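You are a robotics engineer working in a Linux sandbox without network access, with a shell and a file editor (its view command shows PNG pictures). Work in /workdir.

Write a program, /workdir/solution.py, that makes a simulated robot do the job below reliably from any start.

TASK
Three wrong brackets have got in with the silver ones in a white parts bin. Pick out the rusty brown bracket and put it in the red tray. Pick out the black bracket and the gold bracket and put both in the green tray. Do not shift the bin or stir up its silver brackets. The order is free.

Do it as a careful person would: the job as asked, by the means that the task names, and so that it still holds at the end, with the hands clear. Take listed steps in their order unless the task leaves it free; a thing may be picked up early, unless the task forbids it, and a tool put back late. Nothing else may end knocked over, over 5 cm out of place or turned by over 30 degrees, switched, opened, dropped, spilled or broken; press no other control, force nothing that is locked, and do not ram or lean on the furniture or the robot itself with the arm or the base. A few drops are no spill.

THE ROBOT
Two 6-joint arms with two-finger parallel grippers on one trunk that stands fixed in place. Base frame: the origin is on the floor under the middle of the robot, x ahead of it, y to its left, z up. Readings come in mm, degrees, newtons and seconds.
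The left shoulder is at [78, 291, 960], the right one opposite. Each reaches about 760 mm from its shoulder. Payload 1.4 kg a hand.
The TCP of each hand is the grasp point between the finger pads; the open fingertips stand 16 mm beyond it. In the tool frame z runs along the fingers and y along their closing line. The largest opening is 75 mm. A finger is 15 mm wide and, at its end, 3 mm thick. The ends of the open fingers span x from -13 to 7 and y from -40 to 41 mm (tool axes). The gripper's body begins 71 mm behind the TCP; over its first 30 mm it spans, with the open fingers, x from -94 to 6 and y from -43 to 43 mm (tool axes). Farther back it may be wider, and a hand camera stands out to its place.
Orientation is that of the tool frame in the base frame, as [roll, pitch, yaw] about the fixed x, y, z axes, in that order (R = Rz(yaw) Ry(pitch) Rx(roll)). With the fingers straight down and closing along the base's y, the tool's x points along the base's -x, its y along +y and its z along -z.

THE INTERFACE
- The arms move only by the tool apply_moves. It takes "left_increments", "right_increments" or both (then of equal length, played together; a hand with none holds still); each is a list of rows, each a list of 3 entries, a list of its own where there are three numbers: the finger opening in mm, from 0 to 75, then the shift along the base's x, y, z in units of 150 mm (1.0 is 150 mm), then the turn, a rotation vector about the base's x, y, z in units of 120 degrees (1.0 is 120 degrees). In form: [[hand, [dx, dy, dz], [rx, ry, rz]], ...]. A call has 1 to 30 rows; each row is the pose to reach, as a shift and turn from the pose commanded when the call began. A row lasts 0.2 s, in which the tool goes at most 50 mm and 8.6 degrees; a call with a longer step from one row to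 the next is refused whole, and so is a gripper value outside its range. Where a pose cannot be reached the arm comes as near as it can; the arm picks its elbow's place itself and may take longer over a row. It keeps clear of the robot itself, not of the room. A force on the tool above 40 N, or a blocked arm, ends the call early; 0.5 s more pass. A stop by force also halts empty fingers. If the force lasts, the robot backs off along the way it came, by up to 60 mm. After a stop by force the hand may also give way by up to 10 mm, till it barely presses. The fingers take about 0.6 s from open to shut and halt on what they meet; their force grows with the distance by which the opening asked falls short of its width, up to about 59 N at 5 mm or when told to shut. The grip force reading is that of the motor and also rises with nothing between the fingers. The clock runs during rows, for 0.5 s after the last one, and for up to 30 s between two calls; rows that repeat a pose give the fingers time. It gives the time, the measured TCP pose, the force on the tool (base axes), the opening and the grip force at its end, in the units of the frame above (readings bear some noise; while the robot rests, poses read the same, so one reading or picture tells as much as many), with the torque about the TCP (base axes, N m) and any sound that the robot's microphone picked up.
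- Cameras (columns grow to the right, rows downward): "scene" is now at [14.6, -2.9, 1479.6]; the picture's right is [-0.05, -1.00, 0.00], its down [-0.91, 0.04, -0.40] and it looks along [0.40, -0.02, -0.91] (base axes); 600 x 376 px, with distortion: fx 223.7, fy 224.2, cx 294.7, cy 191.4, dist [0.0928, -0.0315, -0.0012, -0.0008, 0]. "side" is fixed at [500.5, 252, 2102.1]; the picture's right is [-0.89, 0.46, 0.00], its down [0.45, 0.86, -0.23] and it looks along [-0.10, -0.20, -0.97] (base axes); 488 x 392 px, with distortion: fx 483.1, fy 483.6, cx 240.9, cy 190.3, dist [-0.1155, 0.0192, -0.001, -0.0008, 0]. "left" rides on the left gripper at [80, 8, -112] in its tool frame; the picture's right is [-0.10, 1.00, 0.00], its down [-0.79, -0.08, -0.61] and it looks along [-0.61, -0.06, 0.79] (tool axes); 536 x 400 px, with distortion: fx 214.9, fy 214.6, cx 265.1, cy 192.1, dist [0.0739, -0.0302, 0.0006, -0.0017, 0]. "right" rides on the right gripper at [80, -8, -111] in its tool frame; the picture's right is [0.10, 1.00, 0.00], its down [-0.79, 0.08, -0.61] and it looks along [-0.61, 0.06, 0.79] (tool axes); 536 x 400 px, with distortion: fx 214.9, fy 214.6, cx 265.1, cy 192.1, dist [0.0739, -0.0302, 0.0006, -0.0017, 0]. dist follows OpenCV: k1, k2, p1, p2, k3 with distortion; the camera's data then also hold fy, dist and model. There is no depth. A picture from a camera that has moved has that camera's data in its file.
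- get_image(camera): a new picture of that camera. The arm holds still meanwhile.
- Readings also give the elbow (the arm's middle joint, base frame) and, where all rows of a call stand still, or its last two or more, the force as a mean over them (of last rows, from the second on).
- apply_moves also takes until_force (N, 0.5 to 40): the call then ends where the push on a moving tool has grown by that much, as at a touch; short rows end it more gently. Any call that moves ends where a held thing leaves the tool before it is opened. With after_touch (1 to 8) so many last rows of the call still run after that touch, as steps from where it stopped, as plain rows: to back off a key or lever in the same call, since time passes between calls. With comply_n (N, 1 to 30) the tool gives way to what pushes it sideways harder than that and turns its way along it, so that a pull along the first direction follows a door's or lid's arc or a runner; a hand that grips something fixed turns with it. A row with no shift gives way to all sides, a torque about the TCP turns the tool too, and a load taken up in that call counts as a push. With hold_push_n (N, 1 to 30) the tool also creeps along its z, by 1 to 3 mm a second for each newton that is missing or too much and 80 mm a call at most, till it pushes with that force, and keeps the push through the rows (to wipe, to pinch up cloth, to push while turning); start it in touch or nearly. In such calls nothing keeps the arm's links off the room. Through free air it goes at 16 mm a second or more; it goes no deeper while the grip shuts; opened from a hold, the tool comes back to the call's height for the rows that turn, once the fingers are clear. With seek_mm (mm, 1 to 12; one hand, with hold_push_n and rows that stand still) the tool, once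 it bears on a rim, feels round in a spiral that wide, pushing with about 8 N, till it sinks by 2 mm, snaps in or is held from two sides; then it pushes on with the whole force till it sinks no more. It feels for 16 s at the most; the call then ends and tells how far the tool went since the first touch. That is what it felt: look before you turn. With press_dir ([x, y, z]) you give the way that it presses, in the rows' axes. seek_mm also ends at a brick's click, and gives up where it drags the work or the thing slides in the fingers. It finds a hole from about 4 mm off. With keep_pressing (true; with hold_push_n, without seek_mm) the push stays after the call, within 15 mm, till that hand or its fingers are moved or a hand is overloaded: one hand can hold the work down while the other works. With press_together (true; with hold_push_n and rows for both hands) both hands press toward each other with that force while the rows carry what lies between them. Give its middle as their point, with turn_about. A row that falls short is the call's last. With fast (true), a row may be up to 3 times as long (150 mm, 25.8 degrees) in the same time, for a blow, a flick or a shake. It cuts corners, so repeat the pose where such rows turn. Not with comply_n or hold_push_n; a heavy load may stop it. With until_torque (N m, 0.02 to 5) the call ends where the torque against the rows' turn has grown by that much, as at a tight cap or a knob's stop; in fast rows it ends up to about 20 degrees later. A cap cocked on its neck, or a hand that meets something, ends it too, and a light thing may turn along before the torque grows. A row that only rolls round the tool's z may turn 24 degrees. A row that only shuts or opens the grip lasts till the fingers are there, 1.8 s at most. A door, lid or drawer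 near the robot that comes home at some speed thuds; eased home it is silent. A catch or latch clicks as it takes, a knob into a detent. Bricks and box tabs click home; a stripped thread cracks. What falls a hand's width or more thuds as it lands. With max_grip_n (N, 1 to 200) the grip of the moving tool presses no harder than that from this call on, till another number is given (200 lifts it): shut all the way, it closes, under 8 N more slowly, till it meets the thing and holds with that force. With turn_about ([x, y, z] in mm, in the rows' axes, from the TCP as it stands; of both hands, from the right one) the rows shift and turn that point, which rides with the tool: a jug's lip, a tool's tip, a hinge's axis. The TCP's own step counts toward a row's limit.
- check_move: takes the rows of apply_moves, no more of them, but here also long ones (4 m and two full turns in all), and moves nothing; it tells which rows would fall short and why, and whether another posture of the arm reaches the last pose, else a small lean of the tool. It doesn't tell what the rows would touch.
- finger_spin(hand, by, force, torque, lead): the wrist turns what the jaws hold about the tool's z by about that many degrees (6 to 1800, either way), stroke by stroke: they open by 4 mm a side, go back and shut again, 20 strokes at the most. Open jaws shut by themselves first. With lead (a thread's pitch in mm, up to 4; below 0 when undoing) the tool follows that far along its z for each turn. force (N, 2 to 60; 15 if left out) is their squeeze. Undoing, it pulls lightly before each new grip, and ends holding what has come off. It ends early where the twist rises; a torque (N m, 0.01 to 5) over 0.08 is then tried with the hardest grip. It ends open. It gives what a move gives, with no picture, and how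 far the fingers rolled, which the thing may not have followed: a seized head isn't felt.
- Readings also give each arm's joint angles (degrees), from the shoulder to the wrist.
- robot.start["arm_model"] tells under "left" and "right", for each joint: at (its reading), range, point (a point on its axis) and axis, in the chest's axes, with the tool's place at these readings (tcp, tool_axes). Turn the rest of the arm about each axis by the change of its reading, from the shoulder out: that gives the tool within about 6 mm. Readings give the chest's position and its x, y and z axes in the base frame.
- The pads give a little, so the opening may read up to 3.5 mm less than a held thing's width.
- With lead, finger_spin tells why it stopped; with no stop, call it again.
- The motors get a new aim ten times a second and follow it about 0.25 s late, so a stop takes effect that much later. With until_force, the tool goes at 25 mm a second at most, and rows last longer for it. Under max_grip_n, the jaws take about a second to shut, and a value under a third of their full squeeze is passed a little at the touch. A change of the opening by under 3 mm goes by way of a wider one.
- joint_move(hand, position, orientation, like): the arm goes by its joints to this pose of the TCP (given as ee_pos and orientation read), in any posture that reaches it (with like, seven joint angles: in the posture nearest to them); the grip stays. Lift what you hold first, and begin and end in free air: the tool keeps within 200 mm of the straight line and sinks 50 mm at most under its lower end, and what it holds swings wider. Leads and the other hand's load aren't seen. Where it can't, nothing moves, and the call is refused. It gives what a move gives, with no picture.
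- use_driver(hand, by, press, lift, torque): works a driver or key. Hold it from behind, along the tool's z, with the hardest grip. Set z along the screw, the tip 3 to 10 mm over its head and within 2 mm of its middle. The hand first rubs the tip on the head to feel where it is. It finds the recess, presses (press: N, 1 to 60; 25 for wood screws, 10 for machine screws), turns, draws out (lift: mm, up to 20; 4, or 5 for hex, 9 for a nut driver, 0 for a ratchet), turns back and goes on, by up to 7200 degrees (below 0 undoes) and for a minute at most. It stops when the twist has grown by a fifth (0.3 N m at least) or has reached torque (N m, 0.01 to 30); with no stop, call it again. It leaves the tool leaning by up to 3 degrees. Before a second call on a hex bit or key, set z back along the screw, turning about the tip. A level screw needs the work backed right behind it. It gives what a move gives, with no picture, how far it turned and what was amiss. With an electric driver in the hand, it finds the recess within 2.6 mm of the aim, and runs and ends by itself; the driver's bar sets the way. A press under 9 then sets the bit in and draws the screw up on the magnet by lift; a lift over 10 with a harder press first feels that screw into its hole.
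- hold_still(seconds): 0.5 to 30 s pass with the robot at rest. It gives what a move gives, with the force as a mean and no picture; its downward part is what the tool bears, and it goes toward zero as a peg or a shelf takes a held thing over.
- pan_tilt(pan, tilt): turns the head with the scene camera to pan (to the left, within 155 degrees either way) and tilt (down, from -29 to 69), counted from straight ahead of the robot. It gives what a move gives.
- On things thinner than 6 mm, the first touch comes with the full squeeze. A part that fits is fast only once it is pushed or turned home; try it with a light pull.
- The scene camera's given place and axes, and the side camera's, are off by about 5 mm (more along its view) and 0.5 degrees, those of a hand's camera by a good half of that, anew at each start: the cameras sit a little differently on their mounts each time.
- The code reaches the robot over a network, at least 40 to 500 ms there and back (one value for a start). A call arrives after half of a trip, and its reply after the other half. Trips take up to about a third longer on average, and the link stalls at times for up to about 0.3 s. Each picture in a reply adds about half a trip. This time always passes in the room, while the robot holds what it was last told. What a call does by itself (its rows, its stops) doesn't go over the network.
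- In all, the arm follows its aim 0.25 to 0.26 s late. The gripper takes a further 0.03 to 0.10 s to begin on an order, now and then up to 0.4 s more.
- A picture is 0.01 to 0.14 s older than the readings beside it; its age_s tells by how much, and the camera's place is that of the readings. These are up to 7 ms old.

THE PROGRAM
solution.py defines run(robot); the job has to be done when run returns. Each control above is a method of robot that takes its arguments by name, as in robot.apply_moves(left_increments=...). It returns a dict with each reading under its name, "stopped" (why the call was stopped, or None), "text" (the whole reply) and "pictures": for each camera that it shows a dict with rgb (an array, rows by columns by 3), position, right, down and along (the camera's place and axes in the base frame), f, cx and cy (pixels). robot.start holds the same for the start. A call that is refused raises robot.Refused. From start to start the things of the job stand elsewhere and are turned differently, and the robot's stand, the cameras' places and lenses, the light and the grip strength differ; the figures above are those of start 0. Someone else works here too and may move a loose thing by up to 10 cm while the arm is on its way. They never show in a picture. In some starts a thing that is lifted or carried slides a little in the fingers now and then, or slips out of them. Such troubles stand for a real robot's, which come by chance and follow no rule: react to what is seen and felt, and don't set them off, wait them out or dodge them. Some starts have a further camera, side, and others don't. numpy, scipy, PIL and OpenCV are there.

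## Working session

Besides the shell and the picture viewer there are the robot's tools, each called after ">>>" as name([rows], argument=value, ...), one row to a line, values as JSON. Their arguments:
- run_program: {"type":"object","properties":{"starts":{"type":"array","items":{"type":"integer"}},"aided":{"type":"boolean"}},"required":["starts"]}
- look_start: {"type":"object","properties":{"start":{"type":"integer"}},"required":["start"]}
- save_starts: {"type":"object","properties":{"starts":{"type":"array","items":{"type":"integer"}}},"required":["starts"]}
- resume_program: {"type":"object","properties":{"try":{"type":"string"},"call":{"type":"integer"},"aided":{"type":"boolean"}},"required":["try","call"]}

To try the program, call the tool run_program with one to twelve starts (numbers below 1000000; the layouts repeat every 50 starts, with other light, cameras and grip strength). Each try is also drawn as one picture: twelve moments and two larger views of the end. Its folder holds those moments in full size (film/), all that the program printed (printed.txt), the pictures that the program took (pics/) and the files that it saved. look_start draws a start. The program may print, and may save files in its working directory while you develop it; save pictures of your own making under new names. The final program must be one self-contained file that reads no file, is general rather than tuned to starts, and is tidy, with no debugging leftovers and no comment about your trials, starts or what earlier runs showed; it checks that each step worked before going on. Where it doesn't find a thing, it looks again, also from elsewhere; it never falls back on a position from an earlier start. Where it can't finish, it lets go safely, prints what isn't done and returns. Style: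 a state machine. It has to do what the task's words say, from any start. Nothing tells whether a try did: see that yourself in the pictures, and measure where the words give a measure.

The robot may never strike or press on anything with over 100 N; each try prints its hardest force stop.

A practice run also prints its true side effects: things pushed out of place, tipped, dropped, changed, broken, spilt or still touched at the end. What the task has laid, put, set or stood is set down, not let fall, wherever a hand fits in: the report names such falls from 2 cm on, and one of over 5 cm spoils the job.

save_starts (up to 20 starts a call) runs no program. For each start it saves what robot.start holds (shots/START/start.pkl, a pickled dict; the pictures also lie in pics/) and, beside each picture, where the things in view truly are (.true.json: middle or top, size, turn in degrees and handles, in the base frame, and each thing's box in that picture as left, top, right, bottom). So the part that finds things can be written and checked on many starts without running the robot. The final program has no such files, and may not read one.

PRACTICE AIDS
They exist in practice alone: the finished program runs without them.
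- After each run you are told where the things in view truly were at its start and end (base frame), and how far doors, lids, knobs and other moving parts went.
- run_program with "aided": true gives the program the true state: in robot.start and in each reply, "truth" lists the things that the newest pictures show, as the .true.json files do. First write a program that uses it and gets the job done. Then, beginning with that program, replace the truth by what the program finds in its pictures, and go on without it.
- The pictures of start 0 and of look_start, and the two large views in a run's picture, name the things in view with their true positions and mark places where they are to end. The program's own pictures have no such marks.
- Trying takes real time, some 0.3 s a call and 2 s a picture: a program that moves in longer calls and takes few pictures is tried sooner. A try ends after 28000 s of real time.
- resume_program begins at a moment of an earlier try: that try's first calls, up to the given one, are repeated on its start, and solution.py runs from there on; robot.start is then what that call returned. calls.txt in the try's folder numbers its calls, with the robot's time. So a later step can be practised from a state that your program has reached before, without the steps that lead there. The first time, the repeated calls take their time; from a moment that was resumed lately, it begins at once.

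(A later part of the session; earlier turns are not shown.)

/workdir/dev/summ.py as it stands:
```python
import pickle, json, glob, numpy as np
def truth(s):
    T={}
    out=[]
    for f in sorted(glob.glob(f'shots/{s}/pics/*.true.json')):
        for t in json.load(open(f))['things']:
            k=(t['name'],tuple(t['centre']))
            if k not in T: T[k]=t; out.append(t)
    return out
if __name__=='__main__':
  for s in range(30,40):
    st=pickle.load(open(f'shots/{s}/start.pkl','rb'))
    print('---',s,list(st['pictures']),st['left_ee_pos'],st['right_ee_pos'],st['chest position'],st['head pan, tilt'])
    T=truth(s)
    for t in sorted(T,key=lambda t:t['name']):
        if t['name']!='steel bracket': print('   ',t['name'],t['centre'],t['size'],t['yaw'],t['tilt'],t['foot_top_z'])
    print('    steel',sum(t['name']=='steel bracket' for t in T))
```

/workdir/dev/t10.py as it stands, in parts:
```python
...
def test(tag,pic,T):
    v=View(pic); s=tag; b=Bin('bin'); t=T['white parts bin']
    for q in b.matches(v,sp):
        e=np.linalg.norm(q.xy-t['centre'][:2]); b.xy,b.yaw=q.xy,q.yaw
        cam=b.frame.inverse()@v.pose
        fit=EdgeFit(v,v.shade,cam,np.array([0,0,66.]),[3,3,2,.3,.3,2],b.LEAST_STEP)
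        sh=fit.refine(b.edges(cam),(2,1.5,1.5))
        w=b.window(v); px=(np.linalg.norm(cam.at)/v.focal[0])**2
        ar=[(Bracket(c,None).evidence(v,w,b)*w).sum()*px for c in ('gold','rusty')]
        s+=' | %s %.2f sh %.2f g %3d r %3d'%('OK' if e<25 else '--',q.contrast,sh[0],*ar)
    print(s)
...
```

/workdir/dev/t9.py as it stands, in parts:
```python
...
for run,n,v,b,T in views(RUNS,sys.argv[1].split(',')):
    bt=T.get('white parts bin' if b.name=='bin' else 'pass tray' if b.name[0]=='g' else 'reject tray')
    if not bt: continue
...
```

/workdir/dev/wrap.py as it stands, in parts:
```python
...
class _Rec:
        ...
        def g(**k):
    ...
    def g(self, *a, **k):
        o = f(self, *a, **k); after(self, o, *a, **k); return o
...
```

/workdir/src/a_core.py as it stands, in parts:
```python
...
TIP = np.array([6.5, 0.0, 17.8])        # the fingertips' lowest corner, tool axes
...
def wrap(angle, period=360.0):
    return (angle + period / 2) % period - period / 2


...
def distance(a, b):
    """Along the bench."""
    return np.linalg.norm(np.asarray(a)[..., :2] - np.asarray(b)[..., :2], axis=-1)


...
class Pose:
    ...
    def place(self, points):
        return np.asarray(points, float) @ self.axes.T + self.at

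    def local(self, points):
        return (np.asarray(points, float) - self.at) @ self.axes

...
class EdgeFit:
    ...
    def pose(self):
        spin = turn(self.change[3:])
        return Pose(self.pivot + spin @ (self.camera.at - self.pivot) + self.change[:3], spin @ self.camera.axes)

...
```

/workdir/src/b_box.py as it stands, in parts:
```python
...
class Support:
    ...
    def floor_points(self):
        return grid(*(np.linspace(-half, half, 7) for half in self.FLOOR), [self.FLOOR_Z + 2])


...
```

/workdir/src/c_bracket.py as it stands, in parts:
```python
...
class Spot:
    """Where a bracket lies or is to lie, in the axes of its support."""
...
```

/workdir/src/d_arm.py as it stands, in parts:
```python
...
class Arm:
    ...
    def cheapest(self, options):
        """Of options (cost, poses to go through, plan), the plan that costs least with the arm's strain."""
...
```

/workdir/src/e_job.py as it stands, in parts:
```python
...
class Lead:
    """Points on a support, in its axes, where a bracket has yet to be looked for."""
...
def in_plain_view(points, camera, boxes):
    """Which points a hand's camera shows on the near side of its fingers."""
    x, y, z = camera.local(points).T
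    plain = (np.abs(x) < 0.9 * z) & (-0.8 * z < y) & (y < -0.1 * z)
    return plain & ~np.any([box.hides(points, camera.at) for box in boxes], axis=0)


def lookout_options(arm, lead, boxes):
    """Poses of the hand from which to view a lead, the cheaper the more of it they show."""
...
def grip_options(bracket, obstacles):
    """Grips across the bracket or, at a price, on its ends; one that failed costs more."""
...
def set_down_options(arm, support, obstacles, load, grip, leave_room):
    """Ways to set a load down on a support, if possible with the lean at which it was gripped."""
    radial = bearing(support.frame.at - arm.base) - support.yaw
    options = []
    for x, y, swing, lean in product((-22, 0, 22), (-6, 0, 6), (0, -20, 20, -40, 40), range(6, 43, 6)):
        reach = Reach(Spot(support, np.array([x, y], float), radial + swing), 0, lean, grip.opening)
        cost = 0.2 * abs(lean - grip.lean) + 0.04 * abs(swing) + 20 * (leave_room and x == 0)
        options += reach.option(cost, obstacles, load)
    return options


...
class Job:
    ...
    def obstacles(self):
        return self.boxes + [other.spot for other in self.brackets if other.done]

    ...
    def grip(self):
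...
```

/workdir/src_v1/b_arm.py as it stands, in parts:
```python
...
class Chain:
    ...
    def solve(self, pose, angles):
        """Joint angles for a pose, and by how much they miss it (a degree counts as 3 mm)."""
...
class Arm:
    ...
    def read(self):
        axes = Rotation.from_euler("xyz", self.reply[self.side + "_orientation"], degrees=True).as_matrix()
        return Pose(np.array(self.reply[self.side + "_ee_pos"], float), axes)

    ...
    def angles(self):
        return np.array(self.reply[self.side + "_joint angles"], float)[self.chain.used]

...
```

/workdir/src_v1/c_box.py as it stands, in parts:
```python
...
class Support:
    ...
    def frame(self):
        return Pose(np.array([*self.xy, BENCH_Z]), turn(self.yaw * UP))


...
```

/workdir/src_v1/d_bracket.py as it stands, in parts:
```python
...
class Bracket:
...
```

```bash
            support.certainty = 0.0
            raise Setback(f"the {support.name} was not where it had been seen")
        return view

    def search_round(self, spot):
        """Lists where to look for the bracket: first the spot's own support, then what is near."""
        middle = spot.frame.at[:2]
        patches = [Patch(middle + shift[:2], self.boxes) for shift in grid(*[(0, -140, 140)] * 2, [0])]
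        others = [each for each in self.boxes + patches if distance(each.xy, middle) < 220]
        others.sort(key=lambda each: (each is not spot.support, distance(each.xy, middle) - each.FLOOR[0]))
        self.leads = [Lead(each, each.floor_points()) for each in others]

    def choose(self):
        for bracket in filter(self.worth_trying, self.brackets):
            bracket.spot = bracket.spot or Spot(self.bin, np.zeros(2), 0.0)
            ends = np.array([bracket.spot.frame.at[:2], bracket.tray.xy])
            arms = [arm for arm in self.arms if arm not in bracket.unfit_arms and distance(ends[0], arm.base) < REACH]
            if arms:
                self.bracket, self.arm = bracket, min(arms, key=lambda arm: distance(ends, arm.base).max())
                for arm in self.arms:
                    if arm is not self.arm:
                        arm.park()
                self.search_round(bracket.spot)
                return State.LOOK_OUT
        return State.FINISH

    def give_way(self, reason):
        """Leaves the bracket to the other arm."""
        self.bracket.unfit_arms.append(self.arm)
        raise Setback(f"the {self.arm.side} arm {reason}")

    def look_out(self):
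        while self.leads:
            pose = self.arm.cheapest(lookout_options(self.arm, self.leads[0], self.boxes))
            if pose is not None:
                self.arm.travel(pose, WIDE_OPEN)
                return State.INSPECT
            self.leads.pop(0)
        self.give_way("didn't find it")

    def inspect(self):
        bracket, lead = self.bracket, self.leads.pop(0)
        view = self.see(lead.support)
        found = bracket.sight(view, lead.support)
        if found is None:
            unseen = ~in_plain_view(lead.support.frame.place(lead.points), view.pose, self.boxes)
            if unseen.sum() > 2 and lead.looks > 1:
                self.leads.insert(0, Lead(lead.support, lead.points[unseen], lead.looks - 1))
            return State.LOOK_OUT
        bracket.spot = Spot(lead.support, found.xy, found.yaw)
        if lead.support is bracket.tray and bracket.may_stay:
            bracket.done = True
            return State.CHOOSE
        if found.whole or lead.close:
            return State.APPROACH
        surround = lead.support.frame.local(bracket.spot.frame.place(ring(28, 12, 2, 5)))
        self.leads.insert(0, Lead(lead.support, surround, 1, close=True))
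        return State.LOOK_OUT

    # Going to a spot

    def miss(self, gap):
        return np.linalg.norm(self.arm.tip - self.reach.pose(gap).place(TIP))

    def follow(self, view):
        """Makes sure that the bracket still lies at its spot, and refines that where all of it shows."""
        spot = self.bracket.spot
        window = spot.support.window(view) * view.clear
        if sample(window, view.project(spot.frame.place(Bracket.OUTLINE + 4 * UP))[None]).mean() < 0.6:
            return
        found = self.bracket.sight(view, spot.support, near=spot)
        if found is None:
            raise Setback("it was not where it had been seen")
        turned = wrap(found.yaw - spot.yaw, 180)
        aside = np.cross(heading(spot.yaw), [*(found.xy - spot.xy), 0])[2]
        if found.whole and abs(turned) < 20:
            spot.xy, spot.yaw = found.xy, spot.yaw + turned
        elif abs(aside) > 5 or abs(turned) > 20:
            raise Setback("it had moved")

    def go_over(self, options):
        """Brings the hand over the spot of the best reach, planning anew where the picture shows it elsewhere."""
        for _ in range(4):
            self.reach = reach = self.arm.cheapest(options())
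            if reach is None:
                return False
            self.arm.travel(reach.pose(reach.overhead), None if self.arm.holding else reach.opening)
            view = self.see(reach.spot.support)
            if not self.arm.holding:
                self.follow(view)
            if self.miss(reach.overhead) < 14:
                return True
        raise Setback("the hand didn't get over its goal")

    def steer(self, gap, tolerance):
        """Brings the fingertips to a gap over the spot, looking after each move."""
        for _ in range(3):
            self.arm.move(self.reach.pose(gap), np.clip(gap / 2, 6, 16))
            view = self.see(self.reach.spot.support)
            if gap > 10 and not self.arm.holding:
                self.follow(view)
            if self.miss(gap) < tolerance:
                return
            if self.miss(gap) > 4 * tolerance:
                break
        raise Setback("the hand didn't get down to its goal")

    # Picking up

    def approach(self):
        bracket = self.bracket
        bracket.may_stay = bracket.spot.support is bracket.tray     # it fell in: one try to set it down properly
        if not self.go_over(lambda: grip_options(bracket, self.obstacles())):
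            if bracket.may_stay:
                return State.CHOOSE
            self.give_way("can't grip it")
        return State.DESCEND

    def descend(self):
        self.steer(32, 6)
        self.steer(13, 3)
        self.bracket.failed_grips.append(self.reach.pose(0))
        if isinstance(self.reach.spot.support, Patch):
            self.arm.move(self.reach.pose(-2 - 2 * len(self.bracket.failed_grips)), 5)      # no box tells the height
        else:
            self.steer(-0.5, 3.5)
        return State.GRIP

    def grip(self):
        arm, reach = self.arm, self.reach
        self.held_by = reach
        self.load = reach.pose(0).local(reach.spot.frame.place(Bracket.OUTLINE))
        arm.grip(0)
        if not reach.opening - 20 < arm.width < reach.opening - 5:
            arm.grip(reach.opening)
            raise Setback("the grip missed")
        self.bracket.failed_grips.clear()
        self.bracket.may_stay = False
        arm.lift()
        return State.CARRY

    # Setting down

    def check_hold(self):
        if not self.arm.holding:
            raise Setback("it slipped out of the fingers")

    def carry(self):
        def toward(support):
            more = any(other.tray is support and other is not self.bracket for other in waiting)
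            return self.go_over(
                lambda: set_down_options(self.arm, support, self.obstacles(), self.load, self.held_by, more))

        self.check_hold()
        waiting = list(filter(self.worth_trying, self.brackets))
        if not (self.bracket in waiting and toward(self.bracket.tray)):
            self.bracket.unfit_arms.append(self.arm)
            before_bin = self.bin.xy - 120 * heading(bearing(self.bin.xy))[:2]
            if not toward(Patch(before_bin, self.boxes)):
                raise Setback("there was no place to set it down")
        return State.LOWER

    def lower(self):
        lowest = (self.reach.pose(0).place(self.load)[:, 2] - self.reach.spot.frame.at[2]).min()
        self.check_hold()
        self.steer(36, 6)
        self.steer(14 - lowest, 4)
        self.arm.move(self.reach.pose(2.5 - lowest), 5)
        self.check_hold()
        return State.RELEASE

    def release(self):
        bracket, spot = self.bracket, self.reach.spot
        bracket.spot, bracket.may_stay = spot, True
        self.arm.grip(self.arm.width + 9)
        self.arm.lift()
        if spot.support is not bracket.tray:
            return State.CHOOSE
        self.search_round(spot)
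        return State.INSPECT

    # Troubles and the end

    def recover(self):
        arm = self.arm
        arm.grip(arm.opening)
        if arm.opening == 0 and not arm.holding:
            below = [box for box in self.boxes if (np.abs(box.frame.local(arm.tip)[:2]) < box.OUTER).all()]
            support = below[0] if below else Patch(arm.tip[:2], self.boxes)
            self.bracket.spot = Spot(support, support.frame.local(arm.tip)[:2], 0.0)
            arm.opening = self.held_by.opening
        arm.lift()
        if any(box.certainty < 1 for box in self.boxes) or self.bin.xy is None:
            return State.SURVEY
        return State.CARRY if arm.holding else State.CHOOSE

    def finish(self):
        for arm in self.arms:
            try:
                arm.park()
            except (Setback, self.robot.Refused) as trouble:
                print(f"The {arm.side} hand is not drawn back: {trouble}")
        for box in self.all_boxes:
            if box.xy is None:
                print(f"The {box.name} was not found.")
        for bracket in self.brackets:
            if not bracket.done:
                print(f"Not done: the {bracket.colour} bracket is not known to be in the {bracket.tray.name}.",
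                      *bracket.troubles[-1:])
        return State.END


def run(robot):
    Job(robot).run()
E
cat > dev/wrap.py <<'E'

# ======== development wrapper
import pickle as _pk, time as _tm, traceback as _tb
_run = run
NOTES = []; TRACE = []
def say(*a):
    TRACE.append('%3d ' % (len(REC.log) - 1) + ' '.join(str(x) for x in a))
class _Rec:
    def __init__(s, r): s._r = r; s.start = r.start; s.Refused = r.Refused; s.log = [('start', {}, r.start)]; s.hook = None
    def __getattr__(s, n):
        f = getattr(s._r, n)
        def g(**k):
            if s.hook: k = s.hook(n, k) or k
            try: o = f(**k)
            except s.Refused as e:
                say('REFUSED', n, e); raise
            s.log.append((n, k, o))
            if n == 'check_move' and 'every row is in reach' not in o['text']: say('   check:', o['text'][:150].replace('\n', ' '))
            elif o.get('stopped') or 'out of reach' in o['text']: say('   STOP', o.get('stopped'), [l for l in o['text'].split('\n') if not l.startswith(('left_', 'right_', 'clock', 'chest', 'head'))])
            elif 'sound' in o['text'] or 'heard' in o['text']: say('   SOUND', [l for l in o['text'].split('\n') if 'sound' in l or 'heard' in l])
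            return o
        return g
def _spy(cls, name, after):
    f = getattr(cls, name)
    def g(self, *a, **k):
        o = f(self, *a, **k); after(self, o, *a, **k); return o
    setattr(cls, name, g)
_r1 = lambda v: np.round(v, 1).tolist()
def _state(name):
    f = getattr(Job, name)
    def g(self):
        globals()['JOB'] = self
        say(name.upper(), self.bracket.colour, self.arm.side, 'w', self.arm.width)
        try: return f(self)
        except (Setback, self.robot.Refused) as e:
            say('SETBACK', e); print('SETBACK', len(REC.log), name, self.bracket.colour, e); raise
    setattr(Job, name, g)
for _s in State:
    if _s is not State.END: _state(_s.name.lower())
_FITS = []
_spy(Arm, '_fit', lambda s, o, *a: _FITS.append(round(o[0], 2)))
def _loc(a, ok, view, box):
    say('   locate', box.name, ok, _FITS[:], 'box', _r1(box.xy), _r1(box.yaw), 'tip', _r1(box.frame.local(a.tip) - box.FLOOR_Z * UP), 'lvl', _r1(turn_of(a.level)[:2]), _r1(a.rise), 'J', _r1(a.angles), 'F', a.reply[a.side + '_contact_force'])
    NOTES.append(dict(tag=JOB.bracket.colour, i=len(REC.log) - 1, side=a.side, pose=(a.pose.at, a.pose.axes), mount=(a.mount.at, a.mount.axes), width=a.width, ok=ok, box=(box.name, box.xy, box.yaw), fits=_FITS[:], holding=a.holding))
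    _FITS.clear()
_spy(Arm, 'locate', _loc)
_spy(Arm, '_calibrate', lambda a, o, v: say('   calib', a.side, a.calibrated, _r1(a.mount.at)))
def _sight(b, o, view, support, near=None):
    say('   sight', b.colour, support.name, near is not None, o and (round(o.contrast, 2), bool(o.whole), _r1(o.xy), _r1(o.yaw)))
    SIGHTS.append(dict(i=len(REC.log) - 1, colour=b.colour, support=(support.name, support.xy, support.yaw), pose=(view.pose.at, view.pose.axes), side=JOB.arm.side, tool=(JOB.arm.pose.at, JOB.arm.pose.axes), width=JOB.arm.width, near=near and (near.xy, near.yaw), found=o and (o.contrast, o.whole, o.xy, o.yaw), done=[k.colour for k in JOB.brackets if k.done], boxes=[(x.name, x.xy, x.yaw) for x in JOB.boxes]))
SIGHTS = []
_spy(Bracket, 'sight', _sight)
_spy(Box, 'seek', lambda b, o, *a: say('   seek', b.name, round(b.certainty, 2), b.xy is not None and _r1(b.xy), _r1(b.yaw)))
def _plan(a, o, options):
    if isinstance(o, Reach): say('   plan', len(options), 'cost', [round(c, 1) for c, _, p in options if p is o], o.spot.support.name, _r1(o.spot.xy), _r1(o.spot.yaw), 'yaw', o.yaw, 'lean', o.lean, 'open', o.opening)
    elif o is None: say('   plan NONE', len(options))
    else: say('   look', len(options), 'cost', [round(c, 1) for c, _, p in options if p is o], _r1(o.place(TIP)), 'lean', _r1(np.degrees(np.arccos(-o.axes[2, 2]))))
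_spy(Arm, 'cheapest', _plan)
def _slim(r):
    return r
def run(robot):
    rec = _Rec(robot); globals()['REC'] = rec; t = _tm.process_time()
    if 'HOOK' in globals(): rec.hook = HOOK
    try: _run(rec)
    except Exception:
        say(_tb.format_exc()); raise
    finally:
        open('trace.txt', 'w').write('\n'.join(TRACE) + '\n')
        _pk.dump((rec.log, NOTES, SIGHTS), open('log.pkl', 'wb'))
        print('calls', len(rec.log), 'cpu', round(_tm.process_time() - t), 'done', [b.done for b in JOB.brackets])
E
cat > dev/mk.sh <<'E'
cd /workdir; cat src/[a-e]_*.py dev/wrap.py $@ > solution.py; python -c "import ast;ast.parse(open('solution.py').read())"
E
sh dev/mk.sh; wc -l src/*
```

```text
  300 src/a_core.py
  169 src/b_box.py
   81 src/c_bracket.py
  290 src/d_arm.py
  392 src/e_job.py
 1232 total
```

```bash
cd /workdir && cat > dev/t11.py <<'E'
import sys; sys.path.insert(0,'dev')
import pickle,glob,time
exec(''.join(open(f).read() for f in sorted(glob.glob('src/[a-e]_*.py'))))
from summ import truth
np.set_printoptions(suppress=True,precision=0,linewidth=200)
class R:
    def __init__(s,st): s.start=st
    def check_move(s,**k): return {'text':'every row is in reach'}
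def put(a,pose):
    q,m=a.chain.solve(pose,a.angles); r=dict(a.reply); J=np.array(r[a.side+'_joint angles']); J[a.chain.used]=q
    r[a.side+'_joint angles']=J.tolist(); r[a.side+'_ee_pos']=pose.at.tolist(); r[a.side+'_orientation']=Rotation.from_matrix(pose.axes).as_euler('xyz',degrees=True).tolist(); a.reply=r
    return q
for s in map(int,sys.argv[1:]):
    st=pickle.load(open(f'shots/{s}/start.pkl','rb')); T={t['name']:t for t in truth(s)}
    J=Job(R(st))
    for b,n,dy in zip(J.all_boxes,('white parts bin','reject tray','pass tray'),(90,0,0)):
        b.xy=np.array(T[n]['centre'][:2]); b.yaw=T[n]['yaw']+dy
    for k,y in zip(J.brackets,(27,-27,0)):
        a=min(J.arms,key=lambda a:distance(np.array([J.bin.xy,k.tray.xy]),a.base).max())
        t0=time.time()
        o=lookout_options(a,Lead(J.bin,J.bin.floor_points()),J.boxes); p=a.cheapest(o); q=put(a,p)
        sh=in_plain_view(J.bin.frame.place(J.bin.floor_points()),p@a.mount,J.boxes).mean()
        out='%2d %-5s %-5s look sh %.2f z %d lean %2d elb %3d %.1fs'%(s,k.colour,a.side,sh,p.place(TIP)[2],np.degrees(np.arccos(-p.axes[2,2])),q[2],time.time()-t0); t0=time.time()
        k.spot=Spot(J.bin,np.array([-24.,y]),0.); o=grip_options(k,J.obstacles()); g=a.cheapest(o); q=put(a,g.pose(g.overhead))
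        out+=' | grip c %4.1f yaw %d lean %2d op %d elb %3d %.1fs'%([c for c,_,x in o if x is g][0],g.yaw,g.lean,g.opening,q[2],time.time()-t0); t0=time.time()
        load=g.pose(0).local(k.spot.frame.place(Bracket.OUTLINE))
        o=set_down_options(a,k.tray,J.obstacles(),load,g,k.colour=='gold'); d=a.cheapest(o); q=put(a,d.pose(d.overhead))
        out+=' | set c %4.1f xy %s yaw %4d lean %2d elb %3d %.1fs'%([c for c,_,x in o if x is d][0],d.spot.xy,wrap(d.spot.yaw,180),d.lean,q[2],time.time()-t0)
        k.spot=d.spot; k.done=True
        print(out)
E
python dev/t11.py 0 1 2 3 5 8 10 15 24 28 34 37 38 39
```

```text
 0 rusty right look sh 1.00 z 888 lean 15 elb  55 0.2s | grip c 11.2 yaw 0 lean 21 op 25 elb  51 0.4s | set c  2.2 xy [0. 0.] yaw    3 lean 18 elb 101 0.7s
 0 gold  left  look sh 1.00 z 888 lean 15 elb  64 0.1s | grip c  9.6 yaw 0 lean 15 op 25 elb  55 0.2s | set c  4.3 xy [22.  6.] yaw   47 lean 12 elb 109 0.6s
 0 black left  look sh 1.00 z 888 lean 15 elb  64 0.1s | grip c  0.6 yaw 0 lean 15 op 25 elb  64 0.2s | set c  5.7 xy [-22.   0.] yaw   67 lean 18 elb 107 0.5s
 1 rusty right look sh 1.00 z 888 lean 24 elb  71 0.1s | grip c 14.4 yaw 0 lean 33 op 25 elb  51 0.4s | set c  3.1 xy [0. 0.] yaw  -86 lean 24 elb  78 0.5s
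 1 gold  left  look sh 1.00 z 888 lean 15 elb  62 0.1s | grip c  9.6 yaw 0 lean 15 op 25 elb  71 0.2s | set c  4.3 xy [-22.  -6.] yaw   47 lean 12 elb  89 0.6s
 1 black left  look sh 1.00 z 888 lean 15 elb  62 0.1s | grip c  0.6 yaw 0 lean 15 op 25 elb  77 0.2s | set c  5.7 xy [22.  0.] yaw   67 lean 18 elb  86 0.5s
 2 rusty right look sh 0.98 z 888 lean 14 elb  49 0.1s | grip c 11.2 yaw 0 lean 21 op 25 elb  50 0.3s | set c  3.4 xy [0. 0.] yaw  -36 lean 18 elb  78 0.5s
 2 gold  left  look sh 1.00 z 928 lean 24 elb  53 0.3s | grip c 14.4 yaw 0 lean 33 op 25 elb  52 0.5s | set c  4.0 xy [22. -6.] yaw  -29 lean 30 elb  75 0.6s
 2 black left  look sh 1.00 z 928 lean 24 elb  53 0.3s | grip c  5.0 yaw 0 lean 27 op 25 elb  50 0.4s | set c  5.2 xy [-22.   0.] yaw   -9 lean 24 elb  78 0.6s
 3 rusty right look sh 1.00 z 888 lean 24 elb  71 0.1s | grip c 14.4 yaw 0 lean 33 op 25 elb  51 0.6s | set c  4.0 xy [ 0. -6.] yaw   44 lean 30 elb 121 0.5s
 3 gold  left  look sh 1.00 z 888 lean 15 elb  63 0.1s | grip c  9.6 yaw 0 lean 15 op 25 elb  71 0.2s | set c  4.1 xy [22.  0.] yaw   26 lean 12 elb  96 0.6s
 3 black left  look sh 1.00 z 888 lean 15 elb  63 0.1s | grip c  0.6 yaw 0 lean 15 op 25 elb  77 0.3s | set c  6.0 xy [-22.   0.] yaw    6 lean 18 elb  92 0.7s
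 5 rusty right look sh 0.86 z 888 lean 34 elb  59 0.8s | grip c 16.1 yaw 0 lean 39 op 25 elb  49 0.9s | set c  3.0 xy [0. 6.] yaw  -17 lean 36 elb 118 0.7s
 5 gold  left  look sh 1.00 z 968 lean 25 elb  49 0.4s | grip c 14.4 yaw 0 lean 33 op 25 elb  52 0.8s | set c  5.7 xy [22.  6.] yaw   22 lean 42 elb  53 0.8s
 5 black left  look sh 1.00 z 968 lean 25 elb  49 0.3s | grip c  5.0 yaw 0 lean 27 op 25 elb  46 0.4s | set c  5.7 xy [-22.  -6.] yaw    2 lean 30 elb  39 1.6s
 8 rusty right look sh 0.86 z 888 lean 34 elb  59 0.7s | grip c 16.1 yaw 0 lean 39 op 25 elb  49 0.7s | set c  4.4 xy [-22.   6.] yaw  -75 lean 36 elb 105 0.5s
 8 gold  left  look sh 1.00 z 968 lean 24 elb  49 0.4s | grip c 14.4 yaw 0 lean 33 op 25 elb  52 0.6s | set c  4.0 xy [-22.  -6.] yaw   38 lean 30 elb 101 0.7s
 8 black left  look sh 1.00 z 968 lean 24 elb  49 0.6s | grip c  5.0 yaw 0 lean 27 op 25 elb  46 0.4s | set c  5.7 xy [22.  6.] yaw   -1 lean 24 elb  99 0.7s
10 rusty right look sh 0.86 z 888 lean 34 elb  60 0.9s | grip c 16.1 yaw 0 lean 39 op 25 elb  49 0.9s | set c  3.6 xy [-22.  -6.] yaw   76 lean 36 elb 112 0.7s
10 gold  left  look sh 1.00 z 968 lean 25 elb  50 0.5s | grip c 14.4 yaw 0 lean 33 op 25 elb  52 0.7s | set c  3.6 xy [-22.   0.] yaw   -1 lean 36 elb  91 0.7s
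10 black left  look sh 1.00 z 968 lean 25 elb  50 0.5s | grip c  5.0 yaw 0 lean 27 op 25 elb  46 0.5s | set c  3.6 xy [22.  0.] yaw   -1 lean 24 elb  86 0.7s
15 rusty left  look sh 1.00 z 888 lean 15 elb  54 0.1s | grip c  9.6 yaw 0 lean 15 op 25 elb  64 0.2s | set c  5.6 xy [0. 6.] yaw   71 lean 30 elb  59 1.1s
15 gold  left  look sh 1.00 z 888 lean 15 elb  54 0.1s | grip c 10.4 yaw 0 lean 18 op 25 elb  57 0.3s | set c  3.8 xy [22.  6.] yaw  -71 lean 18 elb  50 0.7s
15 black left  look sh 1.00 z 888 lean 15 elb  54 0.1s | grip c  0.6 yaw 0 lean 15 op 25 elb  58 0.2s | set c  5.0 xy [-22.   6.] yaw  -71 lean 18 elb  58 0.6s
24 rusty right look sh 1.00 z 888 lean 15 elb  54 0.2s | grip c 11.2 yaw 0 lean 21 op 25 elb  51 0.4s | set c  3.4 xy [0. 6.] yaw   17 lean 24 elb  60 0.7s
24 gold  left  look sh 1.00 z 888 lean 15 elb  67 0.1s | grip c  9.6 yaw 0 lean 15 op 25 elb  55 0.3s | set c  4.1 xy [22.  0.] yaw  -15 lean 12 elb 121 0.5s
24 black left  look sh 1.00 z 888 lean 15 elb  67 0.1s | grip c  0.6 yaw 0 lean 15 op 25 elb  64 0.2s | set c  5.7 xy [-22.   6.] yaw  -15 lean 24 elb 124 0.6s
28 rusty left  look sh 1.00 z 888 lean 15 elb 131 0.1s | grip c  9.6 yaw 0 lean 15 op 25 elb 133 0.2s | set c  2.4 xy [0. 0.] yaw   -2 lean 12 elb  82 0.6s
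28 gold  left  look sh 1.00 z 888 lean 15 elb 131 0.1s | grip c  9.6 yaw 0 lean 15 op 25 elb 126 0.2s | set c  4.0 xy [22. -6.] yaw   10 lean 12 elb 128 0.6s
28 black left  look sh 1.00 z 888 lean 15 elb 131 0.1s | grip c  0.6 yaw 0 lean 15 op 25 elb 130 0.2s | set c  5.2 xy [-22.  -6.] yaw   10 lean 24 elb 131 0.5s
34 rusty right look sh 0.98 z 888 lean 15 elb  48 0.1s | grip c 11.2 yaw 0 lean 21 op 25 elb  50 0.3s | set c  1.7 xy [0. 0.] yaw   86 lean 24 elb  90 0.4s
34 gold  left  look sh 1.00 z 928 lean 24 elb  52 0.2s | grip c 14.4 yaw 0 lean 33 op 25 elb  52 0.4s | set c  4.0 xy [-22.   6.] yaw  -51 lean 30 elb  79 0.5s
34 black left  look sh 1.00 z 928 lean 24 elb  52 0.2s | grip c  5.0 yaw 0 lean 27 op 25 elb  51 0.3s | set c  6.2 xy [22. -6.] yaw   88 lean 30 elb  84 0.4s
37 rusty right look sh 1.00 z 888 lean 15 elb  69 0.1s | grip c  9.6 yaw 0 lean 15 op 25 elb  59 0.2s | set c  3.5 xy [0. 6.] yaw   61 lean 12 elb 112 0.6s
37 gold  left  look sh 1.00 z 888 lean 15 elb  82 0.1s | grip c  9.6 yaw 0 lean 15 op 25 elb  72 0.2s | set c  4.2 xy [-22.   0.] yaw  -33 lean 12 elb 111 0.5s
37 black left  look sh 1.00 z 888 lean 15 elb  82 0.1s | grip c  0.6 yaw 0 lean 15 op 25 elb  80 0.2s | set c  5.7 xy [22.  0.] yaw  -73 lean 18 elb 106 0.5s
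38 rusty right look sh 1.00 z 888 lean 15 elb  71 0.1s | grip c  9.6 yaw 0 lean 15 op 25 elb  75 0.2s | set c  3.5 xy [ 0. -6.] yaw  -61 lean 12 elb  68 0.6s
38 gold  left  look sh 1.00 z 888 lean 15 elb  56 0.1s | grip c  9.6 yaw 0 lean 15 op 25 elb  55 0.3s | set c  3.9 xy [22.  6.] yaw  -75 lean 18 elb  84 0.5s
38 black left  look sh 1.00 z 888 lean 15 elb  56 0.1s | grip c  0.6 yaw 0 lean 15 op 25 elb  65 0.2s | set c  4.5 xy [-22.   6.] yaw  -75 lean 12 elb  78 0.5s
39 rusty right look sh 1.00 z 888 lean 15 elb 124 0.1s | grip c  9.6 yaw 0 lean 15 op 25 elb 119 0.2s | set c  3.2 xy [0. 0.] yaw    2 lean 12 elb 124 0.5s
39 gold  right look sh 1.00 z 888 lean 15 elb 124 0.1s | grip c  9.6 yaw 0 lean 15 op 25 elb 128 0.2s | set c  4.2 xy [-22.   6.] yaw  -38 lean 12 elb  83 0.5s
39 black right look sh 1.00 z 888 lean 15 elb 124 0.1s | grip c  0.6 yaw 0 lean 15 op 25 elb 124 0.2s | set c  5.2 xy [22.  6.] yaw  -78 lean 18 elb  77 0.4s
```

```bash
cd /workdir && python - <<'E'
p='src/e_job.py'; s=open(p).read()
s=s.replace("cost = 0.2 * abs(lean - grip.lean) + 0.04 * abs(swing) + 20 * (leave_room and x == 0)","cost = 0.2 * abs(lean - grip.lean) + 0.04 * abs(swing) + 0.1 * np.hypot(x, y) + 20 * (leave_room and x == 0)")
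open(p,'w').write(s)
E
sh dev/mk.sh
```

```text
(no output)
```

>>> run_program(starts=[0,10,28])

```text
start 0: the program ran to its end; ended at 476 s after 241 calls; force stops 0; side effects: none; picture: runs/012_start0/film.png
truly, at the start (base frame, mm): black bracket middle [426.0, 20.0, 824.0], turned 0.0 degrees; pass tray middle [391.0, 257.0, 794.0], turned 125.0 degrees; yellow zinc bracket middle [426.0, -7.0, 824.0], turned 0.0 degrees; rusty bracket middle [426.0, 47.0, 824.0], turned 0.0 degrees; reject tray middle [428.0, -223.0, 794.0], turned 8.0 degrees; steel bracket middle [474.0, -19.0, 826.0], turned -13.0 degrees; steel bracket middle [473.0, -2.0, 829.0], turned 153.0 degrees; steel bracket middle [472.0, 1.0, 829.0], turned 153.0 degrees; steel bracket middle [474.0, 57.0, 824.0], turned -179.0 degrees; white parts bin middle [450.0, 20.0, 813.0], turned -90.0 degrees; steel bracket middle [475.0, 12.0, 827.0], turned 165.0 degrees; steel bracket middle [478.0, 41.0, 824.0], turned 177.0 degrees; steel bracket middle [492.0, 3.0, 831.0], turned 85.0 degrees; steel bracket middle [485.0, 26.0, 826.0], turned -93.0 degrees; steel bracket middle [621.0, 274.0, 784.0], turned -26.0 degrees; steel bracket middle [621.0, 340.0, 783.0], turned 8.0 degrees
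truly, at the end (base frame, mm): black bracket middle [425.0, 21.0, 824.0], turned -2.0 degrees; pass tray middle [391.0, 257.0, 794.0], turned 125.0 degrees; yellow zinc bracket middle [378.0, 274.0, 788.0], turned -9.0 degrees; rusty bracket middle [428.0, -224.0, 788.0], turned 15.0 degrees; reject tray middle [428.0, -223.0, 794.0], turned 8.0 degrees
truly, parts that move: lamp button slides from 0 (shut) to 2 (open) mm: -0 at the start, -0 to -0 on the way, -0 at the end
SETBACK 45 descend gold the hand didn't get down to its goal
SETBACK 59 descend gold the hand didn't get down to its goal
SETBACK 73 descend gold the hand didn't get down to its goal
SETBACK 87 descend gold the hand didn't get down to its goal
SETBACK 126 descend black the hand didn't get down to its goal
SETBACK 140 descend black the hand didn't get down to its goal
SETBACK 154 descend black the hand didn't get down to its goal
SETBACK 168 descend black the hand didn't get down to its goal
SETBACK 182 descend black the hand didn't get down to its goal
SETBACK 196 descend black the hand didn't get down to its goal
SETBACK 210 descend black the hand didn't get down to its goal
SETBACK 224 descend black the hand didn't get down to its goal
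SETBACK 238 descend black the hand didn't get down to its goal
Not done: the black bracket is not known to be in the green tray. the hand didn't get down to its goal
calls 242 cpu 161 done [True, True, False]

start 10: the program ran to its end; ended at 187 s after 95 calls; force stops 0; side effects: none; picture: runs/012_start10/film.png
truly, at the start (base frame, mm): black bracket middle [526.0, 20.0, 824.0], turned 0.0 degrees; pass tray middle [536.0, 272.0, 794.0], turned 178.0 degrees; yellow zinc bracket middle [526.0, -7.0, 824.0], turned 0.0 degrees; rusty bracket middle [526.0, 47.0, 824.0], turned 0.0 degrees; reject tray middle [466.0, -232.0, 794.0], turned 113.0 degrees; white parts bin middle [550.0, 20.0, 813.0], turned -90.0 degrees; steel bracket middle [574.0, -19.0, 826.0], turned -13.0 degrees; steel bracket middle [572.0, 1.0, 829.0], turned 153.0 degrees; steel bracket middle [573.0, -2.0, 829.0], turned 153.0 degrees; steel bracket middle [567.0, 12.0, 824.0], turned 117.0 degrees; steel bracket middle [575.0, 12.0, 827.0], turned 165.0 degrees; steel bracket middle [574.0, 57.0, 824.0], turned -179.0 degrees; steel bracket middle [592.0, 3.0, 831.0], turned 85.0 degrees; steel bracket middle [578.0, 41.0, 824.0], turned 177.0 degrees; steel bracket middle [585.0, 26.0, 826.0], turned -93.0 degrees
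truly, at the end (base frame, mm): black bracket middle [516.0, 271.0, 788.0], turned 1.0 degrees; pass tray middle [536.0, 272.0, 794.0], turned 178.0 degrees; yellow zinc bracket middle [556.0, 274.0, 788.0], turned -3.0 degrees; rusty bracket middle [473.0, -230.0, 788.0], turned 10.0 degrees; reject tray middle [466.0, -232.0, 794.0], turned 113.0 degrees
calls 96 cpu 50 done [True, True, True]

start 28: the program ran to its end; ended at 172 s after 100 calls; force stops 0; side effects: none; picture: runs/012_start28/film.png
truly, at the start (base frame, mm): black bracket middle [287.0, 315.0, 824.0], turned 45.0 degrees; pass tray middle [136.0, 537.0, 794.0], turned -118.0 degrees; yellow zinc bracket middle [306.0, 296.0, 824.0], turned 45.0 degrees; rusty bracket middle [268.0, 334.0, 824.0], turned 45.0 degrees; reject tray middle [409.0, 93.0, 794.0], turned 132.0 degrees; steel bracket middle [334.0, 334.0, 829.0], turned -162.0 degrees; steel bracket middle [322.0, 339.0, 824.0], turned 162.0 degrees; steel bracket middle [336.0, 333.0, 829.0], turned -162.0 degrees; steel bracket middle [327.0, 345.0, 827.0], turned -150.0 degrees; steel bracket middle [295.0, 376.0, 824.0], turned -134.0 degrees; steel bracket middle [309.0, 366.0, 824.0], turned -138.0 degrees; steel bracket middle [324.0, 361.0, 826.0], turned -48.0 degrees; steel bracket middle [346.0, 350.0, 831.0], turned 130.0 degrees; steel bracket middle [349.0, 322.0, 826.0], turned 32.0 degrees; steel bracket middle [350.0, 325.0, 824.0], turned 34.0 degrees; white parts bin middle [304.0, 332.0, 813.0], turned -45.0 degrees
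truly, at the end (base frame, mm): black bracket middle [147.0, 555.0, 788.0], turned 75.0 degrees; pass tray middle [136.0, 537.0, 794.0], turned -118.0 degrees; yellow zinc bracket middle [125.0, 517.0, 788.0], turned 80.0 degrees; rusty bracket middle [408.0, 92.0, 788.0], turned -54.0 degrees; reject tray middle [409.0, 93.0, 794.0], turned 132.0 degrees; steel bracket middle [295.0, 376.0, 824.0], turned -134.0 degrees; steel bracket middle [309.0, 366.0, 824.0], turned -138.0 degrees; steel bracket middle [324.0, 361.0, 826.0], turned -48.0 degrees; steel bracket middle [327.0, 345.0, 827.0], turned -150.0 degrees; steel bracket middle [346.0, 350.0, 831.0], turned 131.0 degrees; white parts bin middle [304.0, 332.0, 813.0], turned -45.0 degrees; steel bracket middle [349.0, 322.0, 826.0], turned 32.0 degrees; steel bracket middle [246.0, 633.0, 784.0], turned 19.0 degrees; steel bracket middle [336.0, 619.0, 784.0], turned -40.0 degrees; steel bracket middle [198.0, 680.0, 783.0], turned 53.0 degrees; steel bracket middle [357.0, 711.0, 784.0], turned -30.0 degrees
truly, parts that move: lamp button slides from 0 (shut) to 2 (open) mm: -0 at the start, -0 to -0 on the way, -0 at the end; right cupboard left door turns from 0 (shut) to 100 (open) degrees: 0 at the start, 0 to 0 on the way, 0 at the end
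SETBACK 73 descend black the hand didn't get down to its goal
calls 101 cpu 41 done [True, True, True]
```

```bash
cd /workdir && sed -n 1,110p runs/012_start0/trace.txt | cut -c1-230
```

```text
  0 SURVEY rusty left w 74.7
  6    seek bin 1.11 [453.5, 22.6] 0.4
  6    seek red tray 1.45 [427.9, -217.3] 6.4
  6    seek green tray 1.52 [392.3, 255.7] -54.9
  6 CHOOSE rusty left w 74.7
  6 LOOK_OUT rusty right w 75.1
  7    look 108 cost [np.float64(0.6)] [436.7, 2.4, 888.0] lean 15.0
  8 INSPECT rusty right w 75.1
  9    calib right True [80.0, -6.1, -109.3]
  9    locate bin True [0.99] box [449.5, 32.0] 2.7 tip [-16.3, -28.7, 67.2] lvl [-1.2, 2.7] -2.3 J [38.8, 47.7, 52.6, 66.7, 82.2, -29.5] F [-6.4, -5.1, -1.5]
  9    sight rusty bin False (np.float64(0.85), True, [-24.3, 26.6], -1.8)
  9 APPROACH rusty right w 75.1
 10    plan 52 cost [np.float64(10.1)] bin [-24.3, 26.6] -1.8 yaw 0 lean 21 open 25
 12    locate bin True [0.95] box [450.4, 31.6] 2.4 tip [-26.6, 27.5, 67.5] lvl [-0.6, 1.8] -4.6 J [46.6, 46.5, 55.2, 60.1, 106.0, 43.2] F [-2.9, -3.5, -0.8]
 12    sight rusty bin True (np.float64(0.97), False, [-24.8, 27.0], 0.3)
 12 DESCEND rusty right w 24.7
 14    locate bin True [0.84, 0.84, 0.84, 0.81, 0.13, 0.3] box [452.0, 30.5] 2.2 tip [-29.1, 28.0, 30.3] lvl [-0.8, 1.7] -4.7 J [46.3, 48.7, 59.3, 55.5, 105.4, 43.6] F [1.1, 0.7, 0.9]
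 14    sight rusty bin True (np.float64(0.84), False, [-19.3, 26.9], -179.4)
 16    locate bin True [0.88] box [452.2, 30.4] 2.3 tip [-25.9, 27.3, 14.1] lvl [-0.7, 1.6] -4.8 J [46.1, 48.8, 63.0, 50.9, 105.5, 43.3] F [0.0, 0.1, 2.2]
 16    sight rusty bin True (np.float64(0.93), False, [-16.2, 27.0], -179.1)
 18    locate bin True [0.8, 0.8, 0.79, 0.65, 0.09, 0.1, 0.12, 0.11] box [451.9, 31.0] 2.4 tip [-25.9, 27.3, 1.2] lvl [-0.6, 1.7] -4.8 J [46.1, 49.3, 65.0, 48.3, 105.5, 43.4] F [-0.9, 0.1, 2.3]
 18 GRIP rusty right w 24.7
 20 CARRY rusty right w 13.6
 21    plan 315 cost [np.float64(2.2)] red tray [0.0, 0.0] 6.3 yaw 0 lean 18 open 25
 23    locate red tray True [0.99] box [432.8, -223.2] 11.0 tip [-4.1, 7.2, 109.0] lvl [-0.2, 1.1] -1.0 J [12.7, 15.5, 102.2, 42.1, 89.9, 0.1] F [3.3, 0.7, -0.4]
 23 LOWER rusty right w 13.6
 25    locate red tray True [1.0] box [431.4, -220.6] 11.0 tip [-1.6, -2.0, 35.8] lvl [0.9, 1.8] 0.6 J [11.5, 22.9, 110.2, 28.0, 88.0, -5.3] F [0.5, 1.1, 1.0]
 27    locate red tray True [1.0] box [431.1, -218.4] 11.1 tip [-1.8, -2.6, 14.4] lvl [1.1, 2.0] 0.3 J [12.5, 24.7, 113.2, 22.4, 89.8, -5.0] F [0.8, -0.7, 1.9]
 28 RELEASE rusty right w 13.6
 30 INSPECT rusty right w 22.6
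 31    locate red tray True [1.0] box [432.2, -219.1] 11.1 tip [-4.4, -1.0, 103.7] lvl [1.2, 1.4] -0.2 J [12.9, 16.5, 102.2, 42.0, 90.4, -4.6] F [-0.4, -0.6, -2.1]
 31    sight rusty red tray False (np.float64(0.96), True, [-0.1, -0.8], 7.1)
 31 CHOOSE rusty right w 22.6
 32 LOOK_OUT gold left w 74.7
 33    look 108 cost [np.float64(0.6)] [434.4, 50.8, 888.0] lean 15.0
 34 INSPECT gold left w 74.7
 35    calib left True [79.9, 5.8, -113.0]
 35    locate bin True [0.95] box [446.9, 9.2] -0.3 tip [-14.1, 41.3, 68.4] lvl [3.0, 1.6] -1.2 J [33.8, 37.7, 69.8, 59.4, 82.2, -30.1] F [-4.6, 2.5, -2.3]
 35    sight gold bin False (np.float64(0.58), True, [-24.0, -29.4], 0.6)
 35 APPROACH gold left w 74.7
 36    plan 52 cost [np.float64(18.1)] bin [-24.0, -29.4] 0.6 yaw 0 lean 15 open 25
 38    locate bin True [0.97] box [446.0, 9.0] -0.3 tip [-25.0, -28.7, 67.0] lvl [3.7, 1.6] -2.8 J [41.1, 43.9, 59.4, 62.3, 99.0, 40.7] F [-4.0, 5.1, -1.7]
 38    sight gold bin True (np.float64(0.86), False, [-23.4, -27.5], -0.4)
 38 DESCEND gold left w 25.6
 40    locate bin True [0.85, 0.86, 0.86, 0.84] box [447.4, 10.3] -0.0 tip [-27.6, -30.3, 29.1] lvl [3.7, 1.5] -3.5 J [40.8, 43.9, 67.9, 53.3, 97.8, 40.9] F [1.6, -1.6, 1.1]
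 40    sight gold bin True (np.float64(0.92), False, [-23.2, -27.5], -0.2)
 42    locate bin True [0.84, 0.87, 0.87, 0.82] box [447.2, 10.1] -0.1 tip [-26.3, -29.2, 13.8] lvl [3.6, 1.7] -3.1 J [40.8, 44.7, 70.1, 50.4, 98.2, 40.7] F [-0.5, 0.8, 1.2]
 42    sight gold bin True (np.float64(0.91), False, [-21.9, -27.5], 0.7)
 44    locate bin True [0.8, 0.8, 0.79, 0.92] box [446.0, 6.9] -91.0 tip [27.9, -24.9, -5.7] lvl [4.7, 3.4] -9.6 J [41.0, 45.3, 72.2, 47.3, 98.4, 40.9] F [0.5, -0.2, 1.8]
 44 SETBACK the hand didn't get down to its goal
 44 RECOVER gold left w 25.6
 46 CHOOSE gold left w 25.6
 46 LOOK_OUT gold left w 25.6
 47    look 108 cost [np.float64(0.6)] [430.6, 28.5, 888.0] lean 15.0
 48 INSPECT gold left w 74.6
 49    locate bin True [0.75, 0.62, 0.98, 0.6, 0.05, 0.06, 0.5, 0.21] box [448.1, 11.0] 179.9 tip [18.0, -17.6, 73.1] lvl [3.3, 1.6] -3.7 J [35.5, 34.4, 74.1, 53.3, 80.2, -30.2] F [3.2, -2.8, 1.5]
 49    sight gold bin False (np.float64(0.62), True, [24.1, 25.2], 180.5)
 49 APPROACH gold left w 74.6
 50    plan 52 cost [np.float64(12.8)] bin [24.1, 25.2] 180.5 yaw 0 lean 15 open 25
 52    locate bin True [0.96] box [446.2, 9.2] 179.8 tip [23.7, 23.4, 70.1] lvl [3.6, 1.6] -2.8 J [40.4, 42.5, 61.2, 61.3, 98.6, 40.0] F [-4.1, 5.0, -1.2]
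 52    sight gold bin True (np.float64(0.85), False, [23.2, 27.3], 179.6)
 52 DESCEND gold left w 24.8
 54    locate bin True [0.91] box [445.8, 8.4] 179.8 tip [26.2, 24.8, 30.8] lvl [3.8, 1.6] -3.2 J [40.7, 43.1, 69.0, 52.9, 98.1, 40.2] F [1.1, -1.2, 0.8]
 54    sight gold bin True (np.float64(0.87), False, [21.4, 27.6], -180.9)
 56    locate bin True [0.91] box [446.1, 9.1] 179.8 tip [26.8, 25.6, 13.1] lvl [3.8, 1.8] -3.5 J [40.6, 43.8, 71.9, 49.2, 97.8, 40.2] F [-0.4, -1.2, 1.0]
 56    sight gold bin True (np.float64(0.92), False, [22.0, 27.5], 178.2)
 58    locate bin True [0.78, 0.78, 0.78, 0.96, 0.14, 0.09] box [446.1, 7.6] -90.8 tip [23.5, -25.5, -5.4] lvl [4.6, 3.4] -9.2 J [40.6, 44.2, 74.3, 46.1, 98.5, 40.5] F [-2.5, 3.0, 1.3]
 58 SETBACK the hand didn't get down to its goal
 58 RECOVER gold left w 24.8
 60 CHOOSE gold left w 24.8
 60 LOOK_OUT gold left w 24.8
 61    look 108 cost [np.float64(0.6)] [430.7, 29.2, 888.0] lean 15.0
 62 INSPECT gold left w 75.1
 63    locate bin True [0.73, 0.56, 0.92, 0.88, 0.04, 0.01, 0.03, 0.03] box [448.1, 11.0] 180.0 tip [19.1, -18.9, 72.3] lvl [3.2, 1.7] -3.9 J [35.6, 34.1, 74.7, 53.2, 80.5, -30.1] F [3.1, -2.1, -0.3]
 63    sight gold bin False (np.float64(0.63), True, [23.7, 26.8], -188.0)
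 63 APPROACH gold left w 75.1
 64    plan 52 cost [np.float64(22.5)] bin [23.7, 26.8] -188.0 yaw 0 lean 15 open 25
 66    locate bin True [1.0] box [446.2, 9.2] 179.8 tip [23.7, 25.2, 70.6] lvl [3.7, 1.6] -3.1 J [40.6, 42.4, 61.3, 60.1, 96.9, 32.0] F [-5.1, 4.2, -0.8]
 66    sight gold bin True (np.float64(0.86), False, [23.4, 27.4], 179.7)
 66 DESCEND gold left w 24.9
 68    locate bin True [0.92] box [446.1, 8.5] 179.8 tip [25.7, 26.3, 31.5] lvl [3.8, 1.6] -3.4 J [40.7, 42.8, 69.5, 51.2, 96.3, 32.0] F [-0.3, -0.2, 2.2]
 68    sight gold bin True (np.float64(0.88), False, [21.7, 27.5], 179.4)
 70    locate bin True [0.85, 0.85, 0.85, 0.83] box [446.3, 8.4] 179.9 tip [25.6, 26.6, 14.3] lvl [3.6, 1.6] -3.5 J [40.7, 43.5, 72.2, 47.6, 96.3, 32.1] F [-0.2, 0.2, 0.5]
 70    sight gold bin True (np.float64(0.89), False, [21.9, 27.6], -181.4)
 72    locate bin True [0.83, 0.83, 0.83, 0.9, 0.26, 0.2, 0.19, 0.2] box [445.9, 7.7] 88.7 tip [-26.2, 25.3, -5.8] lvl [5.0, 3.4] -9.7 J [40.8, 44.4, 74.0, 45.1, 96.4, 32.3] F [-0.3, 0.8, 1.6]
 72 SETBACK the hand didn't get down to its goal
 72 RECOVER gold left w 24.9
 74 CHOOSE gold left w 24.9
 74 LOOK_OUT gold left w 24.9
 75    look 108 cost [np.float64(0.6)] [430.5, 29.2, 888.0] lean 15.0
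 76 INSPECT gold left w 74.7
 77    locate bin True [0.74, 0.71, 0.98, 0.57, 0.07, 0.07, 0.2, 0.28] box [448.0, 11.1] 0.0 tip [-19.4, 18.9, 72.8] lvl [3.2, 1.7] -3.8 J [35.5, 34.0, 74.8, 53.1, 80.2, -30.2] F [1.2, -1.8, 0.7]
 77    sight gold bin False (np.float64(0.62), True, [-23.9, -25.4], -0.8)
 77 APPROACH gold left w 74.7
 78    plan 52 cost [np.float64(28.8)] bin [-23.9, -25.4] -0.8 yaw 0 lean 15 open 25
 80    locate bin True [0.97] box [446.1, 9.1] -0.2 tip [-24.3, -23.4, 70.9] lvl [3.6, 1.6] -2.9 J [40.5, 42.6, 60.9, 61.6, 98.4, 38.8] F [-4.2, 3.8, -0.6]
 80    sight gold bin True (np.float64(0.86), False, [-23.5, -27.4], 0.6)
 80 DESCEND gold left w 25.7
 82    locate bin True [0.94] box [446.2, 8.3] -0.2 tip [-27.2, -25.1, 30.0] lvl [3.7, 1.6] -3.1 J [40.7, 43.0, 69.5, 52.3, 97.7, 39.0] F [-0.2, 0.7, 1.9]
 82    sight gold bin True (np.float64(0.87), False, [-21.3, -27.6], -0.2)
 84    locate bin True [0.87] box [446.6, 9.4] -0.1 tip [-26.1, -26.2, 14.1] lvl [3.6, 1.7] -3.3 J [40.6, 43.8, 71.8, 49.0, 97.8, 39.3] F [-1.0, 1.3, 1.9]
 84    sight gold bin True (np.float64(0.92), False, [-22.4, -27.3], -2.0)
 86    locate bin True [0.81, 0.81, 0.81, 0.89] box [446.9, 8.6] 89.0 tip [-24.9, 25.5, -4.8] lvl [4.8, 3.2] -9.4 J [40.5, 44.4, 73.6, 46.4, 97.8, 39.0] F [-0.6, 0.7, 1.2]
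 86 SETBACK the hand didn't get down to its goal
 86 RECOVER gold left w 25.7
 88 CHOOSE gold left w 25.7
 88 LOOK_OUT gold left w 25.7
 89    look 108 cost [np.float64(0.6)] [431.4, 30.1, 888.0] lean 15.0
 90 INSPECT gold left w 75.0
 91    locate bin True [0.72, 0.52, 0.93, 0.61, 0.07, 0.04, 0.0, 0.06] box [448.2, 10.9] 0.0 tip [-18.7, 19.4, 72.8] lvl [3.2, 1.7] -3.7 J [35.3, 34.3, 74.3, 53.5, 80.1, -30.2] F [1.5, -2.3, -0.6]
```

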